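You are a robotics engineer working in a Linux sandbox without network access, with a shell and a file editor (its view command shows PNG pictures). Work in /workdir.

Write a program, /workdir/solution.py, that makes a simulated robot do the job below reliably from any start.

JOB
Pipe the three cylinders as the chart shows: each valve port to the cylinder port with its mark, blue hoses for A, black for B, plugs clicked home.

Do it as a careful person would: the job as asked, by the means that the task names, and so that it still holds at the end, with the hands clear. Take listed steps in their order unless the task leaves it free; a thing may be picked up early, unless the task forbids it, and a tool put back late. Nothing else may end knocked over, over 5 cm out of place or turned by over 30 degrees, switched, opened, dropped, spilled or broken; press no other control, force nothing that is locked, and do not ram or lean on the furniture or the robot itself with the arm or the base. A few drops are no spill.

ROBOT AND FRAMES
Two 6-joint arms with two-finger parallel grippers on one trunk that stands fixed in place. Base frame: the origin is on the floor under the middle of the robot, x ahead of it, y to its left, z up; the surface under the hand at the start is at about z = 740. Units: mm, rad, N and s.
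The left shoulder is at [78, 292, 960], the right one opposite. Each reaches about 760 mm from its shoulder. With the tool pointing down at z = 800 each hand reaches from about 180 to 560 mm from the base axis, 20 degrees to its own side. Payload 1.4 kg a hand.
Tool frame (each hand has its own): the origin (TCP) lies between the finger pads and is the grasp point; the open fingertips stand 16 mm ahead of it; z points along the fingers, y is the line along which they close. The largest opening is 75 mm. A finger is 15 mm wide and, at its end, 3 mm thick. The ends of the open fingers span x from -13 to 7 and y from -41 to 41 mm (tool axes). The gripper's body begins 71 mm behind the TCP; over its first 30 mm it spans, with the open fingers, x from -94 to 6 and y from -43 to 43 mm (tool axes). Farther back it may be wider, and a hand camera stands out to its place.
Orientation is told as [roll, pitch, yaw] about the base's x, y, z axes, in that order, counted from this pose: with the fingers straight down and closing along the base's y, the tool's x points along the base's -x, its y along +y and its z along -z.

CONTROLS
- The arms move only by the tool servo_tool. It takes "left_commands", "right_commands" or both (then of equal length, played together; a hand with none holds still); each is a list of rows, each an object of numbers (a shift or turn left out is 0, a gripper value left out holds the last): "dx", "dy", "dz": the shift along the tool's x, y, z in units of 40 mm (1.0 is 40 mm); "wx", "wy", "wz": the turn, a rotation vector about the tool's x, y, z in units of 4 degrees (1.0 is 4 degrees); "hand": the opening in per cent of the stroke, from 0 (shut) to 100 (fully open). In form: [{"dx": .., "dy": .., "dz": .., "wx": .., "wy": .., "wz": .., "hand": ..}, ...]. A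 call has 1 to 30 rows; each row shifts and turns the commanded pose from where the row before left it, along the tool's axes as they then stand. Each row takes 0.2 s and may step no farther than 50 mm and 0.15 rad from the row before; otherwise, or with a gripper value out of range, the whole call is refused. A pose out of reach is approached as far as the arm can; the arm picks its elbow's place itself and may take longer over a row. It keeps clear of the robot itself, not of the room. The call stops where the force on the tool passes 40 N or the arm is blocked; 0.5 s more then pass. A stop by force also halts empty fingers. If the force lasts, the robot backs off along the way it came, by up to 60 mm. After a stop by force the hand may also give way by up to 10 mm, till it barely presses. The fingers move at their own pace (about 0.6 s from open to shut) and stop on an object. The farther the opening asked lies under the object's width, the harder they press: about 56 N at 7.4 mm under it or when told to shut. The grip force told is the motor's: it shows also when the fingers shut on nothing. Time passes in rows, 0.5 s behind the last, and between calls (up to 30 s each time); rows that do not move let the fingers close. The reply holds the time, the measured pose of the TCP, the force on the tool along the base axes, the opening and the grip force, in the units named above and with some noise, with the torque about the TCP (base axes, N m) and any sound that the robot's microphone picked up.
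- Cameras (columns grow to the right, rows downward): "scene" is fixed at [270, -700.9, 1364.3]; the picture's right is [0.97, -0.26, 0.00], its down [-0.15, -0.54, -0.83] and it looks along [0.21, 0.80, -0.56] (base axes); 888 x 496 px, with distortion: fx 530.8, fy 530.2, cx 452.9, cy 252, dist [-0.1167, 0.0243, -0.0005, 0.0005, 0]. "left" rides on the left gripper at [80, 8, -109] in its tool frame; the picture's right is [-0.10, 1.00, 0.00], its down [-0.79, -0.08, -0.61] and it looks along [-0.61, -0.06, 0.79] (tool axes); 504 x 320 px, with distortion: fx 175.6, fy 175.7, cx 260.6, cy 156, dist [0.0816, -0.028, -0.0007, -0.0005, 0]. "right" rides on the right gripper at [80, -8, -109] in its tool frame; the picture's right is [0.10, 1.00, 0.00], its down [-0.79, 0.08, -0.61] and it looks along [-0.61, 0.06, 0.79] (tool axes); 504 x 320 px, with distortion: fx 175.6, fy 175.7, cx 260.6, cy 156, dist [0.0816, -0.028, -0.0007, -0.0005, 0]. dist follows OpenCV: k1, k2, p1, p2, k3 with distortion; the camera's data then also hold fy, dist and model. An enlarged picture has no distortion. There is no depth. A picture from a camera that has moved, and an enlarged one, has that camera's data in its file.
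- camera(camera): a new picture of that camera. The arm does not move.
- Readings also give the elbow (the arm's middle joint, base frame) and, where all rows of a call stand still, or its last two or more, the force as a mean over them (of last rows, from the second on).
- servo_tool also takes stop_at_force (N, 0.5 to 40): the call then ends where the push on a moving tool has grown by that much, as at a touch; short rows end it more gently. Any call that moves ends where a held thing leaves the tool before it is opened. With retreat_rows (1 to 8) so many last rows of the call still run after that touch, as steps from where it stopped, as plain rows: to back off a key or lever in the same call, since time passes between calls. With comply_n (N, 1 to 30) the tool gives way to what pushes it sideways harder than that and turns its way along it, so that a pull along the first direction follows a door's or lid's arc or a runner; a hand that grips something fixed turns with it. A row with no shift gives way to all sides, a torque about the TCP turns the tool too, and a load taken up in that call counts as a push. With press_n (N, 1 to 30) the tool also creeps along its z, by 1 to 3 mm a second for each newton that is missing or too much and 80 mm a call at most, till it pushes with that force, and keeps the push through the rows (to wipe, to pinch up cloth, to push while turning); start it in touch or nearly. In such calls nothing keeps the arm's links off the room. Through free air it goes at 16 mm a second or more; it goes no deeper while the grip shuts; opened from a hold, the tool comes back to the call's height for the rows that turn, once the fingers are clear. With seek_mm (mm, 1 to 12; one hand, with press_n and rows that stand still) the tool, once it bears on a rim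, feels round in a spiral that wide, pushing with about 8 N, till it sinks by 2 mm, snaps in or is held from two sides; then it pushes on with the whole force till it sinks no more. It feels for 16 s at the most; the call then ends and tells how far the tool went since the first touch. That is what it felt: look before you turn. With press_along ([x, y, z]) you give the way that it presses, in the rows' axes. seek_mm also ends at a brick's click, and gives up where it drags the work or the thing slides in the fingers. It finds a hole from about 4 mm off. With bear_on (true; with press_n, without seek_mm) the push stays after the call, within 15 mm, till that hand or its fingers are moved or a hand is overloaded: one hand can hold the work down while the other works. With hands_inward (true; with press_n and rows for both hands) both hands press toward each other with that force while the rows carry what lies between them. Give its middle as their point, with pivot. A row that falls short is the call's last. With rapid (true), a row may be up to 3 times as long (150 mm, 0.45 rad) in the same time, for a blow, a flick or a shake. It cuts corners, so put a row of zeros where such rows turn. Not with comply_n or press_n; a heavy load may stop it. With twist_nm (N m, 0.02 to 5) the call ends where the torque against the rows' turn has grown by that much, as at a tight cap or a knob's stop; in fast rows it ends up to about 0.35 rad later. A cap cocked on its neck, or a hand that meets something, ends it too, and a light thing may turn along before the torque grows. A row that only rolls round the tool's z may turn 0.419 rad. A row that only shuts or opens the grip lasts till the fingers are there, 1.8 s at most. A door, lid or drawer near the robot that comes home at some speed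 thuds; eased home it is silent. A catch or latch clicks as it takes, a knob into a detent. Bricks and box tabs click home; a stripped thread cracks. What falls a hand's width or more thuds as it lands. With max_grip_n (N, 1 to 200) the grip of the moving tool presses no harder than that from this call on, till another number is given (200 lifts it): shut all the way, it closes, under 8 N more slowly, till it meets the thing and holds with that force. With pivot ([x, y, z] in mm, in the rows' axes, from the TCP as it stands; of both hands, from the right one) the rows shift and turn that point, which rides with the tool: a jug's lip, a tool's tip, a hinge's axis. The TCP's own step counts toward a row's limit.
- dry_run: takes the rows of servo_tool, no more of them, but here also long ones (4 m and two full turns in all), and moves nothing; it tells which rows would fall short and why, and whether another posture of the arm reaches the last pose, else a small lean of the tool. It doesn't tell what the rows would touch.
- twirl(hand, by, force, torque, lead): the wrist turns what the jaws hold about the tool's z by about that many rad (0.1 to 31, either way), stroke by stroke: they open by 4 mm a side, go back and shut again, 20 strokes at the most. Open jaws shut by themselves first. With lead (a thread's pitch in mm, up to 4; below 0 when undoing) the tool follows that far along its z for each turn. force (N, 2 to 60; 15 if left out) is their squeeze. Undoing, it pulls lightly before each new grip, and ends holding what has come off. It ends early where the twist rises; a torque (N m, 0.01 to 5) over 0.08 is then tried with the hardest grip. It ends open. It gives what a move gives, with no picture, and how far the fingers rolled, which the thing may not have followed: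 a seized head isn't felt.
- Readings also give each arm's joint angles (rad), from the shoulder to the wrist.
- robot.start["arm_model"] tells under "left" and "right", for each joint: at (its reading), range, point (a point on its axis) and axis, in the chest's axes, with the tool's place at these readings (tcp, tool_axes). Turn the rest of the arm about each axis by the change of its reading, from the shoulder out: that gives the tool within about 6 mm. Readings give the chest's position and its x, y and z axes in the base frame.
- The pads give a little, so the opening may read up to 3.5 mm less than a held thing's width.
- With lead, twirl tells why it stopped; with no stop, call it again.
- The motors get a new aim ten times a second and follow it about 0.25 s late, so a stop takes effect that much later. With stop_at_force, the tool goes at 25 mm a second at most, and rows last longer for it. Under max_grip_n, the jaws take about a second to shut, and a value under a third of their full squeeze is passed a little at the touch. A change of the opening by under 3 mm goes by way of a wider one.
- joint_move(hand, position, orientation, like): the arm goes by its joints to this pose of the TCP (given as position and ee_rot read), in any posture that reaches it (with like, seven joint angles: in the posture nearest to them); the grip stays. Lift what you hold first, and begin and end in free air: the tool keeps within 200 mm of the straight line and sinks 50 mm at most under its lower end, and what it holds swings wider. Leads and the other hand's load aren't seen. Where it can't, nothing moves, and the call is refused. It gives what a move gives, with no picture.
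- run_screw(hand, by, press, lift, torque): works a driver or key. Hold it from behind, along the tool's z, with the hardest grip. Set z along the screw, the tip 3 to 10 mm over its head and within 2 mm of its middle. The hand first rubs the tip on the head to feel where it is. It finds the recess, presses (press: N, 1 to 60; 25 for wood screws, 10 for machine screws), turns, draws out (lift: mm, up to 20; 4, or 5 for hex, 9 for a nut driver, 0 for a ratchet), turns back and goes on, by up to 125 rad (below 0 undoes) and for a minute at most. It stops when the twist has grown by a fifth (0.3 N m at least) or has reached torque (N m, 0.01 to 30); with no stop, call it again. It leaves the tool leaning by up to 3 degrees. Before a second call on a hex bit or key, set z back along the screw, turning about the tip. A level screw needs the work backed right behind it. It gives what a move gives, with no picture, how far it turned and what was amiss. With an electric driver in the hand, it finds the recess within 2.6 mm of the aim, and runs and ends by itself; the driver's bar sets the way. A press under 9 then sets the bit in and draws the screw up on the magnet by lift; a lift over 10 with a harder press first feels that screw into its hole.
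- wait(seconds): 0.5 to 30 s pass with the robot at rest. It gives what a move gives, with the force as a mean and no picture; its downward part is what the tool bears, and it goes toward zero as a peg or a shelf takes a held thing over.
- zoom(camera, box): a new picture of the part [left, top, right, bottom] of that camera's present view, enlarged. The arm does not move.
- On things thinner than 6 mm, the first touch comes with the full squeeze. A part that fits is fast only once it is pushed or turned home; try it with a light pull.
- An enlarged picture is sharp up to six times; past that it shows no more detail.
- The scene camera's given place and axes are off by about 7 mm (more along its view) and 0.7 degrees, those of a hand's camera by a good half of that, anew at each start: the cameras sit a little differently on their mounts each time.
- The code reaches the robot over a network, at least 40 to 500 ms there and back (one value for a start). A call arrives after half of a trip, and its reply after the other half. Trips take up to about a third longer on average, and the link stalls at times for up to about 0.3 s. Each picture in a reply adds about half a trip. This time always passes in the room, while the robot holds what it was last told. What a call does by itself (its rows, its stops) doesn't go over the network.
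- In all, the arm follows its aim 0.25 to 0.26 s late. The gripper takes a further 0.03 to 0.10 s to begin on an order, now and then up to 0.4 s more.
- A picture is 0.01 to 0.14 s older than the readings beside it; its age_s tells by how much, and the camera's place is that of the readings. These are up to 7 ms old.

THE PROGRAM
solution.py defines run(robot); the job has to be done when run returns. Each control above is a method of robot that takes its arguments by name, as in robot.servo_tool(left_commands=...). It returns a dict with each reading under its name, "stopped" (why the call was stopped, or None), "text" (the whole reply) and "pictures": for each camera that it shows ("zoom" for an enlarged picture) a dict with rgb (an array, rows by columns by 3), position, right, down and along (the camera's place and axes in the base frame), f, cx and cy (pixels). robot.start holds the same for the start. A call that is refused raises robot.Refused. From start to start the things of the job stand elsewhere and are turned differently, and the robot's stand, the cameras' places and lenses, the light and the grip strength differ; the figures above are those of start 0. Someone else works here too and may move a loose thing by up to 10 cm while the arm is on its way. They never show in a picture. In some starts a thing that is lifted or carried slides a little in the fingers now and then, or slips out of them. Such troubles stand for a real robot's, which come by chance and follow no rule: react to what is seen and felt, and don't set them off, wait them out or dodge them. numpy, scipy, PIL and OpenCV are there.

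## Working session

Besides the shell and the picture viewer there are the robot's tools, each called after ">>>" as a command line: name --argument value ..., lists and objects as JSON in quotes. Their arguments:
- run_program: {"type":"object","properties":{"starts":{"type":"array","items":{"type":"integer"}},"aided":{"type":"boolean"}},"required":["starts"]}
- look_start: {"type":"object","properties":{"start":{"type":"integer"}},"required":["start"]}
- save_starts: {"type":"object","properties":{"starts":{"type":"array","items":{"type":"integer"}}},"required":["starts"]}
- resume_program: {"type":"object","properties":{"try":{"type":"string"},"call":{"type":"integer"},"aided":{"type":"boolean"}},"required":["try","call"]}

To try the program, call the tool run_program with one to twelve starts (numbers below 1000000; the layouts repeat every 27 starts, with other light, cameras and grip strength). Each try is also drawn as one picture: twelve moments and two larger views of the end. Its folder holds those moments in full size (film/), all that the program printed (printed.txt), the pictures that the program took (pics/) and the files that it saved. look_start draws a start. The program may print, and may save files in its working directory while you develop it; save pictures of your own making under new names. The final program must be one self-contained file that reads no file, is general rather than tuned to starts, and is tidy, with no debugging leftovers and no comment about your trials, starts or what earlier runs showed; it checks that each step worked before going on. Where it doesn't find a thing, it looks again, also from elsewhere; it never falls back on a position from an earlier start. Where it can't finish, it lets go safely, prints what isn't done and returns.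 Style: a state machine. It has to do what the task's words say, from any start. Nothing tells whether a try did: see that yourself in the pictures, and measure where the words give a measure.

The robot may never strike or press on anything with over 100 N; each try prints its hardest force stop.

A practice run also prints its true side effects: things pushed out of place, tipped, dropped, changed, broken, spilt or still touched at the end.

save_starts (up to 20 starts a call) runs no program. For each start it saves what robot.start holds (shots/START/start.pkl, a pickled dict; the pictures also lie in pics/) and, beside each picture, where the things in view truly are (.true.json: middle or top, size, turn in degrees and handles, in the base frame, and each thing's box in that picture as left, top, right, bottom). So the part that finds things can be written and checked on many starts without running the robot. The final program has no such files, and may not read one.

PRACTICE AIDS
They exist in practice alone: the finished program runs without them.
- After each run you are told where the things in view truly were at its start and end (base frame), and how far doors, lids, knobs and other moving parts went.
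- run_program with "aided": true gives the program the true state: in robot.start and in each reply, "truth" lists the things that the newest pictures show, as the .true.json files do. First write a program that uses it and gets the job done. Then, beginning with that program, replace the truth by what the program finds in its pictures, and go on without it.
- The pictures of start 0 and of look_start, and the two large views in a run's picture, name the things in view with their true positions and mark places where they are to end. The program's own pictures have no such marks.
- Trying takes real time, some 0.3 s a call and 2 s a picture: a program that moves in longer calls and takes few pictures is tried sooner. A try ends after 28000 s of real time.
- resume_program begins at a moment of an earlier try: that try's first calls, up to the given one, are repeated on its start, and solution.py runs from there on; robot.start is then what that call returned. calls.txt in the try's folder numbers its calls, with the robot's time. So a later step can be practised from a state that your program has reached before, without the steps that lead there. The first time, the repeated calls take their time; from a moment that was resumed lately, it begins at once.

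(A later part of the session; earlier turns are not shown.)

```bash
cd /workdir/dev; cat src/e_table.py src/e_zplug.py
```

```text
# ---------------------------------------------------------------- the table: plugs and hoses

PLUG_HEIGHT = 8.0
HEX_END = 13.0
STEM_TIP = 27.0
BOOT_END = 22.0
HOSE_LENGTH = 413.0
TRACE_STEP = 5.0
NO_LINK = 40.0
UNLINKED = 10.0
SURE_LINK = 8.0


@dataclass(eq=False)
class Plug:
    """A loose plug: where the middle of its hexagon is, the way its stem points and how far it dips."""
    colour: str
    place: np.ndarray
    heading: float
    score: float = 0.0
    height: float = PLUG_HEIGHT
    dip: float = 0.0
    SPAN = 10.0

    def pose(self):
        return frame([*self.place, self.height], rotation(Z * self.heading) @ rotation(Y * self.dip))

    def point(self, along):
        return self.place + along * np.array([np.cos(self.heading), np.sin(self.heading)])

    def distances(self, places):
        """How far the places are from the plug's axis, between its boot and its stem."""
        local = (places - self.place) @ rotation(Z * self.heading)[:2, :2]
        return np.hypot(local[:, 0] - np.clip(local[:, 0], -BOOT_END, STEM_TIP - 6), local[:, 1])


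class Piece(Plug):
    """A short piece of hose, to be taken like a plug."""
    SPAN = 2.0


def patch(along, across):
    return np.array([(x, y) for x in along for y in across], float)


def ramp(values, low, high):
    return np.clip((values - low) / (high - low), 0, 1)


class TableMap:
    """The table from above, a millimetre a pixel, sorted by colour into layers.
    Where several pictures show a spot, the first one counts."""

    PARTS = (('hose', 2.0, patch((-20, -18, -16, -14.5), (-3.5, 0, 3.5))),
             ('hose', 1.0, patch((-31, -28, -25), (-1, 1))),
             ('steel', 2.0, patch((-10, -5, 0, 5, 10), (-6, -3, 0, 3, 6))),
             ('brass', 1.5, patch((17, 20, 23), (-1.8, 0, 1.8))),
             ('table', 0.6, patch((20, 24, 28), (-7, 7))),
             ('table', 0.5, patch((-8, 0, 8), (-13, 13))),
             ('table', 0.5, patch((-30, -26), (-7, 7))),
             ('table', 0.5, patch((32, 35), (-2, 2))))

    def __init__(self, views, low, high):
        self.low, self.eye = np.array(low, float), views[0][1][:3, 3]
        xs, ys = np.meshgrid(np.arange(low[0], high[0]), np.arange(low[1], high[1]), indexing='ij')
        points = np.dstack([xs, ys, np.full(xs.shape, PLUG_HEIGHT)])
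        bare = (xs < -3) | (np.abs(ys) > 445)
        colour, self.known = np.ones(points.shape, np.float32), np.zeros(xs.shape, bool)
        for picture, camera in views:
            local = carried(inverse(camera), points)
            pixels = picture.pixels(local).astype(np.float32)
            shown = picture.shows(pixels, 1) & bare & (local[..., 2] > 20)
            if shown.any():
                tile = cv2.remap(picture.rgb, pixels, None, cv2.INTER_LINEAR) + 8
                fresh = shown & ~self.known
                colour[fresh] = tile[fresh] / np.median(tile[shown], axis=0)
                self.known |= shown
        self.front = self.front_edge(np.log(colour))
        self.known &= xs > self.front + 2
        colour[~self.known] = 1.0
        small = np.clip(100 * colour[::2, ::2], 1, 255).astype(np.uint8)
        ground = cv2.resize(cv2.medianBlur(small, 31), xs.shape[::-1]).astype(np.float32) / 100
        self.known &= np.abs(np.log(ground)).max(2) < 0.7
        red, green, blue = cv2.split(np.log(colour / ground))
        light, cold = (red + green) / 2, blue - red
        hose = ramp(cold, 0.45, 0.85)
        thing = np.maximum(ramp(np.abs(light), 0.15, 0.4), ramp(np.abs(cold), 0.07, 0.17))
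        self.layers = {'blue': hose, 'black': ramp(-light, 0.5, 0.9) * (1 - hose), 'table': 1 - thing,
                       'steel': thing * (1 - hose) * ramp(cold, -0.2, -0.05) * (1 - 0.6 * ramp(-light, 1.0, 1.4)),
                       'brass': np.maximum(ramp(-cold, 0.03, 0.18), 0.35 * thing * (1 - ramp(cold, 0.0, 0.12)))}
        for name in self.layers:
            self.layers[name][~self.known] = 0.7 if name == 'table' else 0.15

    def front_edge(self, colour):
        """The x at which the table ends towards the robot, or the map does."""
        alike = self.known & (np.abs(colour[..., 1]) < 0.4) & (np.abs(colour[..., 0] - colour[..., 2]) < 0.12)
        bare_rows = alike.sum(1) > 0.2 * self.known.sum(1)
        beyond = np.flatnonzero(np.convolve(bare_rows, np.ones(12))[:int(max(-200 - self.low[0], 0))] == 0)
        return self.low[0] + beyond.max(initial=0)

    def sample(self, layer, places, outside=0.0):
        layer = self.layers[layer] if isinstance(layer, str) else layer
        index = np.moveaxis(places - self.low, -1, 0)
        return map_coordinates(layer, index, order=1, cval=outside)

    def plug_scores(self, colour, poses):
        """How much the map looks like a plug at each (x, y, heading), from 0 to 1."""
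        along = np.c_[np.cos(poses[:, 2]), np.sin(poses[:, 2])][:, None]
        across = along[..., ::-1] * [-1, 1]
        total = 0.0
        for layer, weight, points in self.PARTS:
            places = poses[:, None, :2] + along * points[:, :1] + across * points[:, 1:]
            share = self.sample(colour if layer == 'hose' else layer, places).mean(1)
            floor = 0.3 if layer == 'table' else 0.05
            total = total + weight * np.log(floor + (1 - floor) * share)
        return np.exp(total / sum(part[1] for part in self.PARTS))

    def plugs(self, colour, random):
        """All that looks like a plug of this colour, the likeliest first."""
        boots = np.argwhere(cv2.blur(self.layers[colour], (7, 7))[::2, ::2] > 0.62) * 2 + self.low
        if not len(boots):
            return []
        headings = np.tile(np.arange(36) * np.pi / 18, len(boots))
        ways = np.c_[np.cos(headings), np.sin(headings)]
        poses = np.c_[np.repeat(boots, 36, axis=0) + 17 * ways, headings]
        brass = cv2.blur(self.layers['brass'], (5, 5))
        poses = poses[self.sample(brass, poses[:, :2] + 20 * ways) > 0.08]
        scores, found = self.plug_scores(colour, poses), []
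        while len(poses) and scores.max() > 0.25 and len(found) < 14:
            best = poses[scores.argmax()]
            for size in (2.0, 1.5, 1.0, 0.7):
                trials = best + random.normal(size=(150, 3)) * size * [1, 1, 0.05]
                best = trials[np.argsort(-self.plug_scores(colour, trials))[:10]].mean(0)
            apart = np.linalg.norm(poses[:, :2] - poses[scores.argmax(), :2], axis=1) > 11
            poses, scores = poses[apart], scores[apart]
            found.append(Plug(colour, best[:2], wrapped(best[2]), self.plug_scores(colour, best[None])[0]))
        return [plug for plug in found if plug.place[0] < -8]

    def centred(self, piece):
        """A piece of hose, shifted sideways to where its hose shows."""
        shifts, across = np.arange(-30, 31), np.array([-np.sin(piece.heading), np.cos(piece.heading)])
        places = np.array([piece.point(along) for along in range(-9, 10, 3)]) + shifts[:, None, None] * across
        shares = np.convolve(self.sample(piece.colour, places).mean(1), np.ones(5) / 5, 'same')
        return replace(piece, place=piece.place + shifts[(shares - np.abs(shifts) / 120).argmax()] * across)

    def spot(self, point):
        """Where a point above the table shows on the map."""
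        return (self.eye + (point - self.eye) * (self.eye[2] - PLUG_HEIGHT) / (self.eye[2] - point[2]))[:2]

    def outlet(self, end):
        """Where the hose leaves a loose plug, or the plug in a port, and the way it runs from there."""
        if isinstance(end, Plug):
            return np.r_[end.point(-BOOT_END), end.heading + np.pi]
        return np.r_[self.spot(carried(home_pose(end), -X * BOOT_END)), np.pi]

    def gaps(self, colour, taken):
        """For each spot, what it costs to suppose that a hose of this colour passes there, if others take these routes."""
        own = ramp(cv2.GaussianBlur(self.layers[colour], (0, 0), 1.0), 0.05, 0.5)
        cv2.polylines(own, [np.int32(route - self.low)[:, ::-1].copy() for route in taken], False, 0.3, 9)
        likelihood = np.maximum(own, 0.25 * np.maximum(1 - self.layers['table'], ~self.known))
        likelihood[:int(self.front + 3 - self.low[0])] = 0.85
        return -1.5 * np.log(0.01 + likelihood)


class Trace:
    """Every way that a hose may take on the map from one of its ends, in even steps. Each state is a
    place and a heading, with its cost over the best one of its step and the state that it came from."""

    TURNS = np.array([0, 0.06, -0.06, 0.14, -0.14, 0.26, -0.26, 0.45, -0.45])

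    def __init__(self, table, colour, end, taken=()):
        self.table, self.end, self.gaps = table, end, table.gaps(colour, taken)
        bend = 1.5 * np.log(1 + (self.TURNS / 0.17) ** 2) + (self.TURNS / 0.4) ** 4
        states = table.outlet(end) + grid((-2, 0, 2), (-2, 0, 2), (-0.3, 0, 0.3))
        costs, earlier = np.zeros(len(states)), 0
        steps = [(states, costs, costs, np.full(len(states), -1))]
        for length in np.arange(TRACE_STEP, HOSE_LENGTH + 90, TRACE_STEP):
            parents = np.repeat(np.arange(len(states)), len(self.TURNS))
            headings = (states[:, 2:] + self.TURNS).ravel()
            ways = TRACE_STEP * np.c_[np.cos(headings), np.sin(headings)]
            places = states[parents, :2] + ways
            costs = (costs[:, None] + bend).ravel() + sum(
                table.sample(self.gaps, np.maximum(places - back * ways, table.low), outside=2.0) for back in (0, 0.5)) / 2
            order = np.argsort(costs)
            cells = np.round(np.c_[places / 2, wrapped(headings) / 0.12])[order] @ [1e6, 1e3, 1]
            kept = order[np.sort(np.unique(cells, return_index=True)[1])[:900]]
            kept = kept[costs[kept] < costs.min() + NO_LINK]
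            parents, earlier = parents[kept] + earlier, earlier + len(states)
            states, costs = np.c_[places, headings][kept], costs[kept] - costs.min()
            steps.append((states, costs, np.full(len(kept), length), parents))
        self.states, self.costs, self.lengths, self.parents = map(np.concatenate, zip(*steps))

    def route(self, index):
        indices = [index]
        while self.parents[indices[-1]] >= 0:
            indices.append(self.parents[indices[-1]])
        return self.states[indices[::-1], :2]

    def to(self, other):
        """How badly the map agrees with a hose to that other end, and its route."""
        loose = isinstance(self.end, Plug) and isinstance(other, Plug)
        expected, leeway = (HOSE_LENGTH, 8) if loose else (HOSE_LENGTH + 10, 18)
        miss = self.states - self.table.outlet(other)
        total = self.costs + (miss[:, :2] ** 2).sum(1) / 32 + 2 * wrapped(miss[:, 2] + np.pi) ** 2
        total = total + np.hypot(1, (self.lengths - expected) / leeway) ** 2 / 2
        too_far = np.linalg.norm(miss[0, :2]) > expected + 2 * leeway
        return min(total.min(), NO_LINK) + NO_LINK * too_far, self.route(total.argmin())

    def onward(self):
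        """The likeliest route, as far as the hose shows on the table."""
        route = self.route((self.costs + np.abs(self.lengths - HOSE_LENGTH + 40)).argmin())
        faint = np.convolve(self.table.sample(self.gaps, route, outside=2.0) > 0.9, np.ones(9), 'valid') == 9
        return route[:next((k for k in np.flatnonzero(faint) if k > 12), len(route))]


@dataclass(eq=False)
class Hose:
    """A hose's ends (a loose plug, a port, or None if it is not found), its route on the map, and
    by what margin the ends belong together."""
    ends: tuple
    route: np.ndarray
    margin: float = 0.0

    def reversed(self):
        return Hose(self.ends[::-1], self.route[::-1], self.margin)

    def is_loose(self):
        return not any(end in PORTS for end in self.ends)

    def holds(self, thing):
        """Whether this plug, or piece of hose, is part of the hose."""
        return (any(likeness(thing, end) > 0.95 for end in self.ends)
                or (self.route == thing.place).all(1).any())


def home_pose(port):
    """The pose of a plug that is home in the port."""
    return frame(PORTS[port] - X * HEX_END)


def pairings(indices, single):
    """Every way to pair the indices off that leaves at most so many single."""
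    if len(indices) < 2:
        return [[]] if len(indices) <= single else []
    first, rest = indices[0], indices[1:]
    return (pairings(rest, single - 1) if single else []) + [
        [(first, other)] + pairs for other in rest for pairs in pairings([k for k in rest if k != other], single)]


def best_pairs(costs, unseen):
    """The likeliest pairing of the ends in sight, each pair with how much worse the best one without it is."""
    options = sorted((sum(costs[pair] - UNLINKED for pair in pairs), pairs)
                     for pairs in pairings(list(range(len(costs))), unseen))
    least, best = options[0]
    return [(*pair, next((cost - least for cost, pairs in options if pair not in pairs), NO_LINK)) for pair in best]


def likeness(one, other):
    """From 0 to 1: how nearly two ends lie alike."""
    if isinstance(one, Plug) and isinstance(other, Plug):
        apart = np.hypot(np.linalg.norm(one.place - other.place), 25 * wrapped(one.heading - other.heading))
        return (one.colour == other.colour) / (1 + (apart / 40) ** 2)
    return float(one == other)


def find_hoses(tables, colour, ends, unseen, earlier, loops):
    """Joins the ends of one colour into hoses, by the maps and by which ends belonged together earlier."""
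    traces = [[Trace(table, colour, end) for end in ends] for table in tables]
    costs, routes = np.full((len(ends), len(ends)), np.inf), {}
    for row in traces:
        for i, j in combinations(range(len(ends)), 2):
            (there, route), (back, return_route) = row[i].to(ends[j]), row[j].to(ends[i])
            if (there + back) / 2 < costs[i, j]:
                costs[i, j], routes[i, j] = (there + back) / 2, route if there < back else return_route[::-1]
    fitted = np.array([not isinstance(end, Plug) for end in ends], bool)
    for hose in earlier:
        first, second = (np.array([likeness(old, end) for end in ends]) for old in hose.ends)
        others = fitted & (first + second == 0)
        known = np.outer(first, second) - np.outer(others, np.maximum(first, second) ** 2)
        costs = costs - (known + known.T) * min(hose.margin, 15)
    hoses = [Hose((ends[i], ends[j]), routes[i, j], margin) for i, j, margin in best_pairs(costs, unseen)
             if margin > SURE_LINK or isinstance(ends[i], Plug) and isinstance(ends[j], Plug)]
    taken = loops + [hose.route for hose in hoses]
    return hoses + [Hose((end, None), Trace(tables[0], colour, end, taken).onward()) for end in ends
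                    if not any(end in hose.ends for hose in hoses)]


def find_loops(table, plugged):
    """The routes of the hoses that have both plugs home."""
    return [Trace(table, colour_of(port), port).to(other_port(port))[1]
            for port in plugged if port[0] == 'valve' and other_port(port) in plugged]


def remembered(hoses, earlier):
    """The hoses with both ends found, and those of the earlier ones that they say nothing about."""
    whole = [hose for hose in hoses if hose.ends[1] is not None]
    return whole + [old for old in earlier if all(
        likeness(end, other) < 0.7 for end in old.ends for hose in whole for other in hose.ends)]


def stands_apart(plug, others):
    """Whether the plug does not mostly lie within one of the others."""
    spine = np.array([plug.point(along) for along in np.linspace(-BOOT_END, HEX_END, 8)])
    return all((other.distances(spine) < 10.5).mean() < 0.5 for other in others)


# ---------------------------------------------------------------- a plug from close by

HEX_CORNER = 8.66
BEVEL = 0.45
BOOT_RADII = (5.9, 3.55)
STEM_RADIUS = 3.0
PLUG_AGREEMENT = 0.37
PLUG_PROFILE = ((-BOOT_END - 0.01, -BOOT_END, -HEX_END, 0.01 - HEX_END, HEX_END, HEX_END + 0.01, STEM_TIP, STEM_TIP + 0.01),
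                (2.5, BOOT_RADII[1], BOOT_RADII[0], 7.4, 7.4, STEM_RADIUS, STEM_RADIUS, 0))


def radial(angle):
    return np.cos(angle) * Z + np.sin(angle) * Y


def plug_edges(colour, roll, eye):
    """The edges of a plug, its hexagon rolled so far, that show from this point of its frame."""
    edges, channel, none = Edges(0.12), NOT_BLUE if colour == 'blue' else LIGHT, np.zeros(3)
    for angle in roll + np.arange(6) * np.pi / 3:
        first, second = HEX_CORNER * radial(angle), HEX_CORNER * radial(angle + np.pi / 3)
        face, neighbour = radial(angle + np.pi / 6), radial(angle - np.pi / 6)
        facing, rear, front = face @ eye > 7.5, -HEX_END * X, HEX_END * X
        if facing:
            edges.line(rear + BEVEL * X + first, rear + BEVEL * X + second, -face, none, LIGHT, 7)
            edges.line(front + first, front + second, face, none, ANY_CHANGE, 7, 0.8)
        else:
            edges.line(rear + first, rear + second, face, none, ANY_CHANGE, 5, 0.6)
        if facing or neighbour @ eye > 7.5:
            edges.line(rear + first, front + first, unit(np.cross(X, eye)), none, ANY_CHANGE, 6, 0.4)
    edges.circle(-HEX_END * X, Z, Y, BOOT_RADII[0], channel, 28)
    edges.circle(-BOOT_END * X, Z, Y, BOOT_RADII[1], ANY_CHANGE, 14, weight=0.6)
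    edges.circle(STEM_TIP * X, Z, Y, STEM_RADIUS, ANY_CHANGE, 10, weight=0.5)
    taper, bearing = (BOOT_RADII[0] - BOOT_RADII[1]) / (BOOT_END - HEX_END), np.arctan2(eye[1], eye[2])
    grazing = np.arccos(np.clip((BOOT_RADII[0] + taper * (eye[0] + HEX_END)) / np.hypot(*eye[1:]), -1, 1))
    for side in (1, -1):
        out = radial(bearing + side * grazing)
        edges.line(BOOT_RADII[0] * out - HEX_END * X, BOOT_RADII[1] * out - BOOT_END * X, out, none, channel, 7)
        out = STEM_RADIUS * radial(bearing + side * np.pi / 2)
        edges.line(out + HEX_END * X, out + STEM_TIP * X, out, none, ANY_CHANGE, 6, 0.6)
    points = edges.rows[:, None, :3]
    rays = points + unit(eye - points) * np.arange(0.5, 40)[:, None]
    covered = np.linalg.norm(rays[..., 1:], axis=-1) < np.interp(rays[..., 0], *PLUG_PROFILE) - 0.15
    return edges.only(~covered.any(1))


class Grain:
    """Where a picture has edges, faint or strong, and which way they run: a complex number of
    twice the edge's angle for each pixel."""

    def __init__(self, picture):
        self.picture, self.blurs = picture, {}
        lifted = cv2.GaussianBlur(16 * np.sqrt(picture.rgb + 4), (0, 0), 0.9)
        squares = ((np.gradient(lifted, axis=1) + 1j * np.gradient(lifted, axis=0)) ** 2).mean(2)
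        squares = squares / (cv2.GaussianBlur(np.abs(squares), (0, 0), 3) + 0.5 * np.abs(squares) + 1)
        self.field = np.dstack([squares.real, squares.imag]).astype(np.float32)

    def scores(self, edges, seen, centre, twists, blur):
        """The mean agreement with the edges, blurred by so many mm, for each twist of the pose."""
        rows, _, normals, scale = edges.in_view(self.picture, seen)
        if not len(rows):
            return np.zeros(len(twists))
        sigma = round(max(blur * np.median(scale), 0.5), 1)
        if sigma not in self.blurs:
            self.blurs[sigma] = cv2.GaussianBlur(self.field, (0, 0), sigma)
        turns = Rotation.from_rotvec(twists[:, 3:]).as_matrix()
        points = (rows[:, :3] - centre) @ turns.transpose(0, 2, 1) + centre + twists[:, None, :3]
        pixels = self.picture.pixels(carried(seen, points)).astype(np.float32)
        doubled = np.c_[normals[:, 0] ** 2 - normals[:, 1] ** 2, 2 * normals[:, 0] * normals[:, 1]]
        return (cv2.remap(self.blurs[sigma], pixels, None, cv2.INTER_LINEAR) * doubled).sum(2) @ rows[:, 13] / edges.rows[:, 13].sum()


def fit_plug(picture, camera, colour, expected, doubt, random):
    """A plug's pose near the expected one, and how well its edges agree with the picture.
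    The doubt is that of a twist about the middle of the hexagon's rear face."""
    grain, expected, centre, starts, fits = Grain(picture), inverse(camera) @ expected, -HEX_END * X, [], []
    for roll in np.arange(5) * np.pi / 15:
        edges = plug_edges(colour, roll, inverse(expected)[:3, 3])
        twists = random.multivariate_normal(np.zeros(6), doubt, 5000)
        for twist in twists[np.argsort(-grain.scores(edges, expected, centre, twists, 0.5))[:6]]:
            seen = expected @ twist_frame(twist, centre)
            for blur in (0.4, 0.3, 0.2):
                trials = random.multivariate_normal(np.zeros(6), blur ** 2 * sight_doubt(seen), 250)
                scores = grain.scores(edges, seen, centre, trials, blur)
                seen = seen @ twist_frame(trials[np.argsort(-scores)[:3]].mean(0), centre)
            starts.append((scores.max(), roll, seen))
    for _, roll, seen in sorted(starts, key=lambda start: -start[0])[:8]:
        edges = plug_edges(colour, roll, inverse(seen)[:3, 3])
        seen = edges.fit([picture], seen, centre, doubt + spread(0, [6, 0, 0]), (0.7, 0.5, 0.4, 0.3))[0]
        fits.append((camera @ seen, grain.scores(edges, seen, centre, np.zeros((1, 6)), 0.1)[0]))
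    return max(fits, key=lambda fit: fit[1])


def examine(arm, plug, random):
    """The loose plug as a close-up shows it, or None if there is no plug."""
    picture = close_up(arm, carried(plug.pose(), 2 * X), 6)
    camera = arm.camera(picture.joints)
    pose, agreement = fit_plug(picture, camera, plug.colour, plug.pose(), spread([3.5, 3.5, 1.5], [3, 6, 4]), random)
    if agreement < PLUG_AGREEMENT:
        return None
    place, eye, dip = pose[:3, 3], camera[:3, 3], -np.arcsin(pose[2, 0])
    height = max(place[2], PLUG_HEIGHT + HEX_END * max(abs(dip) - 0.03, 0))
    place = place + (eye - place) * (height - place[2]) / (eye[2] - place[2])
    return Plug(plug.colour, place[:2], np.arctan2(pose[1, 0], pose[0, 0]), plug.score, height, dip)


def stands_empty(arm, port, random):
    """Whether a close-up shows the port's bare rings and no plug in it."""
    picture = close_up(arm, PORTS[port] - 10 * X, 5)
    camera, rings = arm.camera(picture.joints), add_rings(Edges(), port)
    if fit_plug(picture, camera, colour_of(port), home_pose(port), spread(2.5, [3, 1.5, 1.5]), random)[1] > 0.3:
        return False
    seen = rings.search(picture, inverse(camera), PORTS[port], spread(2.5, 0.1), (1.5, 1, 0.7), random)
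    _, _, count, share = rings.fit([picture], seen, PORTS[port], spread(1, 0.1), (1.5, 1.2))
    return count * share > 0.7 * len(rings.rows)


def sight_doubt(seen):
    """How a pose that looks nearly right may still be off: mostly along the line of sight."""
    sight = unit(inverse(seen)[:3, 3])
    return spread(1.2, [9, 6, 4]) + 60 * np.pad(np.outer(sight, sight), (0, 3))
```

```bash
cd /workdir/dev; cat src/f_plan.py
```

```text
# ---------------------------------------------------------------- room to move, grasps and plans

TILT = np.radians(30)
ANY_TILT = (TILT, 0.1, -0.3)
FINGERTIP_DROP = 17.2
FINGERTIP_REACH = 16.0
HOVER = 90.0
HOSE_REACH = 385.0
HANGING = 520.0
TOWING = 110.0
TOWING_ARC = ((0, 466), (200, 463), (300, 420), (420, 320), (520, 170))
HANDOVER = 10.0
AWKWARD = 22.0
OPEN_TABLE = np.array([(-200, -480), (-85, 480)])
RIG_BOXES = [((0, -439, 0), (104, 439, 11)), ((0, -115, 0), (60, 115, 76)), ((20, -115, 0), (60, 115, 96)),
             ((0, 186, 0), (34, 440, 76)), ((0, -440, 0), (34, -186, 76)), ((50, -130, 0), (84, 130, 154))]
GRASP_ANGLES = [(0, 0), (12, 0), (24, 0), (0, 12), (12, 12), (-12, 12), (0, 22), (12, 22), (-12, 22), (24, 12)]


@lru_cache
def gripper_points(opening):
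    """Points on the fingers, the body and the camera, in the tool's frame."""
    depths = np.linspace(-13, 71, 11)
    fronts = np.interp(depths, (-16, 4, 20, 33, 41, 46), (-2, -18, -33, -52, -74, -93))
    widths = opening / 2 + np.interp(depths, (-14, 14, 30, 50, 70), (2, 7, 12, 20, 25))
    fingers = [grid(np.linspace(front, 7, 6), (-width, width), [-depth])
               for depth, front, width in zip(depths, fronts, widths)]
    return np.vstack([*fingers, grid(np.linspace(-94, 6, 8), np.linspace(-43, 43, 6), (-71, -101)),
                      grid(np.linspace(60, 105, 4), np.linspace(-30, 30, 5), (-100, -135))])


class Room:
    """What the gripper has to keep clear of: the rig, the plugs in it and the robot's own foot."""

    def __init__(self, plugged):
        sticking_out = [(mouth - [BOOT_END + HEX_END if port in plugged else 0, 9, 9], mouth + [FITTING, 9, 9])
                        for port, mouth in PORTS.items()]
        self.low, self.high = np.array(RIG_BOXES + sticking_out, float).transpose(1, 0, 2)

    def clearance(self, arm, pose, opening):
        points = carried(pose, gripper_points(round(opening)))
        outside = np.maximum(np.maximum(self.low - points[:, None], points[:, None] - self.high), 0)
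        return np.sqrt((outside ** 2).sum(-1).min())

    @staticmethod
    def clear_of_foot(arm, pose):
        points = carried(arm.rig() @ pose, [(0, 0, -110), (80, 0, -109), (-94, 0, -85)])
        return np.all((points[:, 0] + np.minimum(np.abs(points[:, 1]), 300) / 15 > (241, 203, 190)) | (points[:, 2] > 895))

    def admits(self, arm, poses, opening, margin=3.5):
        """Whether the gripper has room in all these poses, and the arm reaches the first and the last."""
        return (all(self.clear_of_foot(arm, pose) and self.clearance(arm, pose, opening) > margin for pose in poses)
                and all(arm.solve(pose) is not None for pose in (poses[0], poses[-1])))


@dataclass(eq=False)
class Grasp:
    """A way to take a plug from the table: the tool swung off the plug's heading and leant sideways."""
    arm: Arm
    plug: Plug
    swing: float = 0.0
    lean: float = 0.0
    cost: float = 0.0
    tilt: float = TILT

    def opening(self):
        return 27 + 24 * abs(np.sin(self.swing)) - 8 * abs(self.lean)

    def rise(self, opening):
        """How far the TCP stands over the plug's axis when the lower fingertip touches the table."""
        return FINGERTIP_DROP + ((opening / 2 + 2) * abs(np.sin(self.lean)) - PLUG_HEIGHT) / np.cos(self.lean)

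    def behind(self):
        """How far the TCP stands behind the fingertips, seen from above."""
        return FINGERTIP_REACH * np.sin(self.tilt)

    def dip(self):
        """As much of the plug's dip as the tool follows."""
        return np.clip(self.plug.dip * np.cos(self.swing), -0.24, 0.16)

    def pose(self, height=0.0):
        axes = rotation(Z * (self.plug.heading + self.swing)) @ rotation(X * self.lean)
        dipped, behind = axes @ rotation(Y * self.dip()), self.behind() - 8 * abs(np.sin(self.swing)) - 6 * abs(self.lean)
        place = self.plug.pose()[:3, 3] + dipped @ [-behind, 0, self.rise(self.opening())] + height * axes[:, 2]
        return frame(place, dipped @ tool_axes(0, self.tilt))

    def held(self):
        """The plug's pose in the tool's frame, once the fingers have lined it up."""
        plug = level_frame((self.behind(), 0, -self.rise(16)), 0 if self.forward() else np.pi)
        return frame(axes=tool_axes(0, self.tilt).T @ rotation(-Y * self.dip())) @ plug @ frame(axes=rotation(Y * self.plug.dip))

    def forward(self):
        return np.cos(self.swing) > 0

    def at(self, spot):
        """The same hold on the plug, lying on that spot."""
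        return Grasp(self.arm, spot, 0 if self.forward() else np.pi, tilt=self.tilt)

    def carrying(self, piece):
        """The tool's pose with the piece of hose in this place, tilted as suits the room before the rig."""
        return replace(self, plug=piece, tilt=min(self.tilt + 0.6, TILT)).pose()

    def fits(self, room):
        return room.admits(self.arm, [self.pose(height) for height in (0, 20, 40, 65, HOVER)], self.opening())


def insertion(arm, port, held, room):
    """The plug's pose at home in the port, rolled as the arm needs it; None if the arm can't get there."""
    for roll in np.radians([0, -12, 12, -24, 24]):
        home = home_pose(port) @ frame(axes=rotation(X * roll))
        if room.admits(arm, [shifted(home, -X * gap) @ inverse(held) for gap in (-2, 20, 45)], 26, margin=1.0):
            return home
    return None


def open_ports(plugged):
    """The ports that may come next. A begun hose is finished first; the hoses of the upper
    cylinder come last, as they hang in front of the valve block."""
    left = [port for port in PORTS if port not in plugged]
    lower = [port for port in left if port[1][0] != '2']
    begun = [port for port in lower if other_port(port) in plugged]
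    return begun or lower or [port for port in left if port[0] == 'valve'] or left


def landing_spots(port):
    """Where the far plug of a hose that begins at this port may lie: towards its other port, so that
    the hose need not cross itself."""
    side = np.sign(PORTS[other_port(port)][1] - PORTS[port][1])
    return [Plug(colour_of(port), np.array([x, PORTS[port][1] + side * span]), side * np.pi / 2)
            for x, span in ((-105, 365), (-125, 330), (-130, 365), (-90, 330), (-160, 365), (-160, 330))]


def doubling(plug, landing):
    """What it costs that the plug does not lie at the end of its hose which points to the landing."""
    return 4 * (1 - np.cos(plug.heading - landing.heading))


def hoisted(grasp, point, direction):
    """The tool's pose that holds the plug at this point, its stem as near to the direction as the arm can; or None."""
    way = point - carried(inverse(grasp.arm.rig()), grasp.arm.chain.points[0])
    options = []
    for swing, pitch in np.radians(grid(np.arange(-60, 61, 15), np.arange(10, 91, 15))):
        axes = rotation(Z * (np.arctan2(way[1], way[0]) + swing)) @ rotation(-Y * pitch)
        options.append((np.linalg.norm(axes[:, 0] - unit(direction)) + 0.3 * abs(swing), axes))
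    poses = (frame(point, axes) @ inverse(grasp.held()) for _, axes in sorted(options, key=lambda option: option[0])[:20])
    return next((pose for pose in poses if grasp.arm.solve(pose) is not None), None)


def hoisting(grasp, landing):
    """The tool's poses that draw a hose out until it hangs free beyond the landing, and those that set its far
    plug down and tow it there, the hose taut, since slack would push the plug away. None if one is out of reach."""
    start, top = np.r_[grasp.plug.place, 0], np.r_[landing.point(TOWING), 0]
    way = np.r_[landing.point(-1) - landing.place, 0]
    if np.cos(grasp.plug.heading - landing.heading) > 0.3:
        first = (start + top) / 2 - 40 * way + 190 * Z, 0.5 * Z - way
    else:
        first = np.clip(start, (-170, -480, 0), (-70, 480, 0)) + HANGING * Z, Z
    stops = [first, (top + HANGING * Z, Z)] + [(top + s * way + z * Z, s * way + z * Z) for s, z in TOWING_ARC]
    poses = list(takewhile(lambda pose: pose is not None, (hoisted(grasp, *stop) for stop in stops)))
    return (poses[:2], poses[2:]) if len(poses) == len(stops) else None


def shelter(plug, port):
    """What it would cost to take the plug from under the loop that the hose of this port is going to make."""
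    first, last = (carried(home_pose(end), -X * BOOT_END)[:2] for end in (port, other_port(port)))
    depth = np.sqrt(2 * (HOSE_LENGTH / np.pi) ** 2 - (last - first)[1] ** 2 / 4) + 5
    angles = np.linspace(0, np.pi, 60)[:, None]
    loop = (first + last) / 2 + np.cos(angles) * (last - first) / 2 - np.sin(angles) * depth * X[:2]
    room = np.linalg.norm(loop - plug.place, axis=1).min() - np.interp(plug.place[0], (-150, -60), (15, 55))
    return np.interp(room, (-5, 20), (AWKWARD, 0))


@dataclass
class Move:
    """What to take, and the port to put it into or else the spot to lay it down on. The first plug
    of a hose has a landing for the other one. With no port, it is the hose itself that is taken,
    and it goes to its spot by way of the landing, high up."""
    grasp: Grasp
    port: tuple
    spot: Plug = None
    landing: Plug = None
    cost: float = 0.0


class Planner:
    """Chooses the next move from one look at the table."""

    def __init__(self, arms, plugged, table, plugs, hoses, loops, misses):
        self.arms, self.plugged, self.table, self.plugs, self.misses = arms, plugged, table, plugs, misses
        self.room, self.hoses, self.loops = Room(plugged), hoses, loops
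        self.grasp, self.landings, self.takers, self.prospect, self.shelter = map(
            lru_cache(None), (self.grasp, self.landings, self.takers, self.prospect, shelter))
        self.hose_layer = np.maximum(table.layers['blue'], table.layers['black'])
        self.crowd = cv2.GaussianBlur(np.maximum(self.hose_layer, (1 - table.layers['table']) ** 4), (0, 0), 18)

    def crowding(self, place):
        """What it costs to leave a plug here, among other things or away from the open table."""
        return 70 * self.table.sample(self.crowd, place[None])[0] + np.linalg.norm(place - np.clip(place, *OPEN_TABLE)) / 5

    def clutter(self, plug):
        """What it costs that other plugs or hoses lie where the fingers come down, or would be pinched too."""
        axes = rotation(Z * plug.heading)[:2, :2]
        places = plug.place + patch(np.arange(-10, 9, 3), (-16, -14, -12, 12, 14, 16)) @ axes.T
        taken = self.table.sample(self.hose_layer, places, outside=1.0)
        for other in self.plugs:
            if np.linalg.norm(other.place - plug.place) > 5:
                taken = np.maximum(taken, other.distances(places) < 8)
        foreign = [hose.route for hose in self.hoses if not hose.holds(plug)] + self.loops
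        gaps = [np.linalg.norm(np.maximum(np.abs((route - plug.place) @ axes + [3, 0]) - [plug.SPAN, 0], 0), axis=1).min()
                for route in foreign]
        return 8 * np.sort(taken)[-4:].mean() + np.interp(min(gaps, default=99), (9, 15), (AWKWARD + 4, 0))

    def grasp(self, plug, arm, backward=False, tilts=(TILT,)):
        """The arm's best way to take the plug, or None. Only the first tilt suits the ports."""
        stretch = max(-arm.sign * carried(arm.rig(), [*plug.place, 0])[1], 0) / 60
        base = self.clutter(plug) + stretch
        options = [Grasp(arm, plug, side * swing + np.pi * backward, side * lean,
                         base + 6 * abs(swing) + 18 * lean + 4 * (TILT - tilt), tilt)
                   for tilt in tilts[:1 if plug.place[0] > -130 else None]
                   for swing, lean in np.radians(GRASP_ANGLES[:None if tilt == TILT else 4]) for side in (1, -1)]
        for option in options:
            option.cost += sum(3 + 4 * (miss.arm is arm and (miss.swing, miss.lean) == (option.swing, option.lean))
                               for miss in self.misses if np.linalg.norm(miss.plug.place - plug.place) < 15)
        return next((o for o in sorted(options, key=lambda option: option.cost) if o.fits(self.room)), None)

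    def takers(self, port):
        """The arms that can put a plug into the port and, if it is a hose's first, lay the hose out before that."""
        middle = Plug(colour_of(port), np.array([-130, PORTS[port][1]]), 0)
        return [arm for arm in self.arms if insertion(arm, port, Grasp(arm, middle).held(), self.room) is not None and (
            other_port(port) in self.plugged or any(hoisting(Grasp(arm, middle), spot) for spot in landing_spots(port)[:2]))]

    def landings(self, port):
        """Spots for the far plug of a hose that begins at this port, each with its cost; the best first."""
        options, far_port = [], other_port(port)
        for rank, spot in enumerate(landing_spots(port)):
            grasps = (Grasp(arm, replace(spot, heading=spot.heading + turn)) for arm in self.arms for turn in (-0.2, 0.2))
            handy = sum(grasp.fits(self.room) and insertion(grasp.arm, far_port, grasp.held(), self.room) is not None
                        for grasp in grasps)
            alike = sum(likeness(spot, plug) for plug in self.plugs)
            options.append((self.crowding(spot.place) + 4 * max(2 - handy, 0) + 5 * alike + rank / 2, spot))
        return sorted(options, key=lambda option: option[0])

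    def spots(self, plug, port):
        """Clear spots, the best first, from which an arm could take the plug straight to the port."""
        anchor = home_pose(other_port(port))[:2, 3] if other_port(port) in self.plugged else None
        options = []
        for place in grid((-110.0, -135, -160, -185), np.arange(-360, 361, 30)):
            detour = np.linalg.norm(place - plug.place)
            if detour > 30 and (anchor is None or np.linalg.norm(place - anchor) < HOSE_REACH):
                cost = self.crowding(place) + detour / 80 + abs(place[1] - PORTS[port][1]) / 200
                options += [(cost + abs(heading) / 2 + abs(wrapped(heading - plug.heading)), Plug(plug.colour, place, heading))
                            for heading in np.radians([0, -35, 35, -70, 70, -100, 100])]
        return (spot for _, spot in sorted(options, key=lambda option: option[0])[:250]
                if any(Grasp(arm, spot).fits(self.room) for arm in self.takers(port)))

    def handover(self, plug, port, grasps=None):
        """A move that lays the plug down where an arm can take it on to the port, or None."""
        grasps = grasps or [self.grasp(plug, arm, backward, ANY_TILT) for backward in (False, True) for arm in self.arms]
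        grasps = sorted(filter(None, grasps), key=lambda grasp: grasp.cost + 5 * (not grasp.forward()))
        for spot in self.spots(plug, port) if grasps else ():
            for grasp in grasps:
                if grasp.at(spot).fits(self.room):
                    return Move(grasp, port, spot, cost=HANDOVER + grasp.cost)
        return None

    def direct(self, plug, port):
        """The best move that takes the plug straight to the port, or None."""
        for grasp in sorted(filter(None, (self.grasp(plug, arm) for arm in self.takers(port))), key=lambda g: g.cost):
            if other_port(port) in self.plugged:
                return Move(grasp, port, cost=grasp.cost)
            for cost, spot in self.landings(port):
                if hoisting(grasp, spot) is not None:
                    cost += grasp.cost + doubling(plug, spot) - self.landings(port)[0][0]
                    return Move(grasp, port, landing=spot, cost=cost)
        return None

    def prospect(self, hoses, plugged):
        """The least that the loops are going to hinder in taking these loose hoses, in the best order."""
        costs = []
        for port in [port for port in open_ports(plugged) if port[0] == 'valve']:
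            for hose in [hose for hose in hoses if hose.ends[0].colour == colour_of(port)]:
                first = min(max((self.shelter(plug, end) for end in plugged), default=0) + doubling(plug, landing_spots(port)[0])
                            for plug in filter(None, hose.ends))
                costs.append(first + self.prospect(hoses - {hose}, plugged | {port, other_port(port)}))
        return min(costs, default=0)

    def outlook(self, hose, port):
        """What it costs, beyond the move itself, to begin this hose at this port: for the loose hoses that lie
        on top of it, and for those that its loop is going to cover."""
        own, burden = self.table.sample(colour_of(port), hose.route), 0
        others = [other for other in self.hoses if not other.holds(hose.ends[0])]
        for other in others:
            crossing = np.linalg.norm(hose.route[:, None] - other.route, axis=2).min(1) < 3.5
            burden += (own[crossing] < 0.35).any()
        plugged = frozenset(end for begun in (*self.plugged, port) for end in (begun, other_port(begun)))
        later = self.prospect(frozenset(other for other in others if other.is_loose()), plugged)
        return self.landings(port)[0][0] + 14 * burden + later - hose.route[:, 0].mean() / 40

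    def lifts(self, piece, tail, end, anchor, leash):
        """Ways to lift a piece of hose and set it down again, each with its cost: the tail beyond the piece
        is to bring its plug from that end to a clear place, while the piece stays on its leash."""
        for place in grid((-60, -110, -160), piece.place[1] + np.arange(-320, 321, 40)):
            height = min(tail + 15, anchor[2] + np.sqrt(max(leash ** 2 - np.sum((place - anchor[:2]) ** 2), 0)))
            trailing = np.sqrt(max(tail ** 2 - height ** 2, 0))
            drawn = place + unit(end - place) * min(np.linalg.norm(end - place), trailing)
            useful = height > anchor[2] and drawn[0] > self.table.front + 20 and np.linalg.norm(drawn - end) > 50
            for side in (1, -1) if useful else ():
                down = np.array([min(place[0], -90), drawn[1] + 0.6 * side * tail])
                if np.linalg.norm(down - anchor[:2]) < leash:
                    cost = self.crowding(drawn) + np.linalg.norm(place - piece.place) / 60 + tail / 50
                    yield (cost + 3 * side * np.sin(piece.heading), piece,
                           replace(piece, place=place, height=height), replace(piece, place=down, height=35))

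    def drag(self, hose):
        """A move that takes the hose itself and lifts its far end out into the open, or None."""
        (near, far), route, options, best = hose.ends, hose.route, [], None
        loose = hose.is_loose()
        colour, anchor = (near.colour, np.zeros(3)) if loose else (colour_of(near), carried(home_pose(near), -X * BOOT_END))
        hidden = max(HOSE_LENGTH - distances_along(route)[-1], 0) * unit(route[-1] - route[-4])
        end = route[-1] + hidden if far is None else far.place
        for k in range(20, len(route) - 3):
            way, length = route[k + 2] - route[k - 2], k * TRACE_STEP
            piece = Piece(colour, route[k], np.arctan2(way[1], way[0]))
            if (route[k, 0] > self.table.front + 15 and self.table.sample(colour, route[k - 2:k + 3]).mean() > 0.15
                    and self.clutter(piece) < AWKWARD / 2):
                tail = max(HOSE_LENGTH - length, 15) + BOOT_END
                options += sorted(self.lifts(piece, tail, end, anchor, np.inf if loose else length - 25),
                                  key=lambda option: option[0])[:8]
        for cost, piece, top, down in sorted(options, key=lambda option: option[0]):
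            for grasp in (self.grasp(piece, arm, backward, ANY_TILT) for arm in self.arms for backward in (False, True)
                          if best is None or cost + self.clutter(piece) < best.cost):
                if grasp and (best is None or cost + grasp.cost < best.cost) and self.room.admits(
                        grasp.arm, [grasp.carrying(spot) for spot in (top, down)], 26):
                    best = Move(grasp, None, down, top, cost + grasp.cost)
        return best

    def choose(self, may_drag):
        """The cheapest move, or None if there is none."""
        hoses, ports = self.hoses + [hose.reversed() for hose in self.hoses], open_ports(self.plugged)
        begun = [hose for hose in hoses if hose.ends[0] in [other_port(port) for port in ports]]
        loose = [(hose, port) for hose in hoses if hose.is_loose() and hose.ends[0] is not None for port in ports
                 if hose.ends[0].colour == colour_of(port) and other_port(port) not in self.plugged and self.takers(port)]
        wishes = [(0, hose.ends[1], other_port(hose.ends[0])) for hose in begun if hose.ends[1] is not None]
        wishes += [(self.outlook(hose, port), hose.ends[0], port) for hose, port in loose]
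        best = Move(None, None, cost=np.inf)
        for manner, least in ((self.direct, 0), (self.handover, HANDOVER)):
            for cost, plug, port in sorted(wishes, key=lambda wish: wish[0]):
                move = manner(plug, port) if cost + least + self.clutter(plug) < best.cost else None
                if move is not None and cost + move.cost < best.cost:
                    best = replace(move, cost=cost + move.cost)
        if may_drag if best.grasp is None else best.grasp.cost > AWKWARD:
            drags = filter(None, map(self.drag, begun or {hose for hose, _ in loose}))
            best = min(drags, key=lambda move: move.cost, default=best)
        return best if best.grasp else None
```

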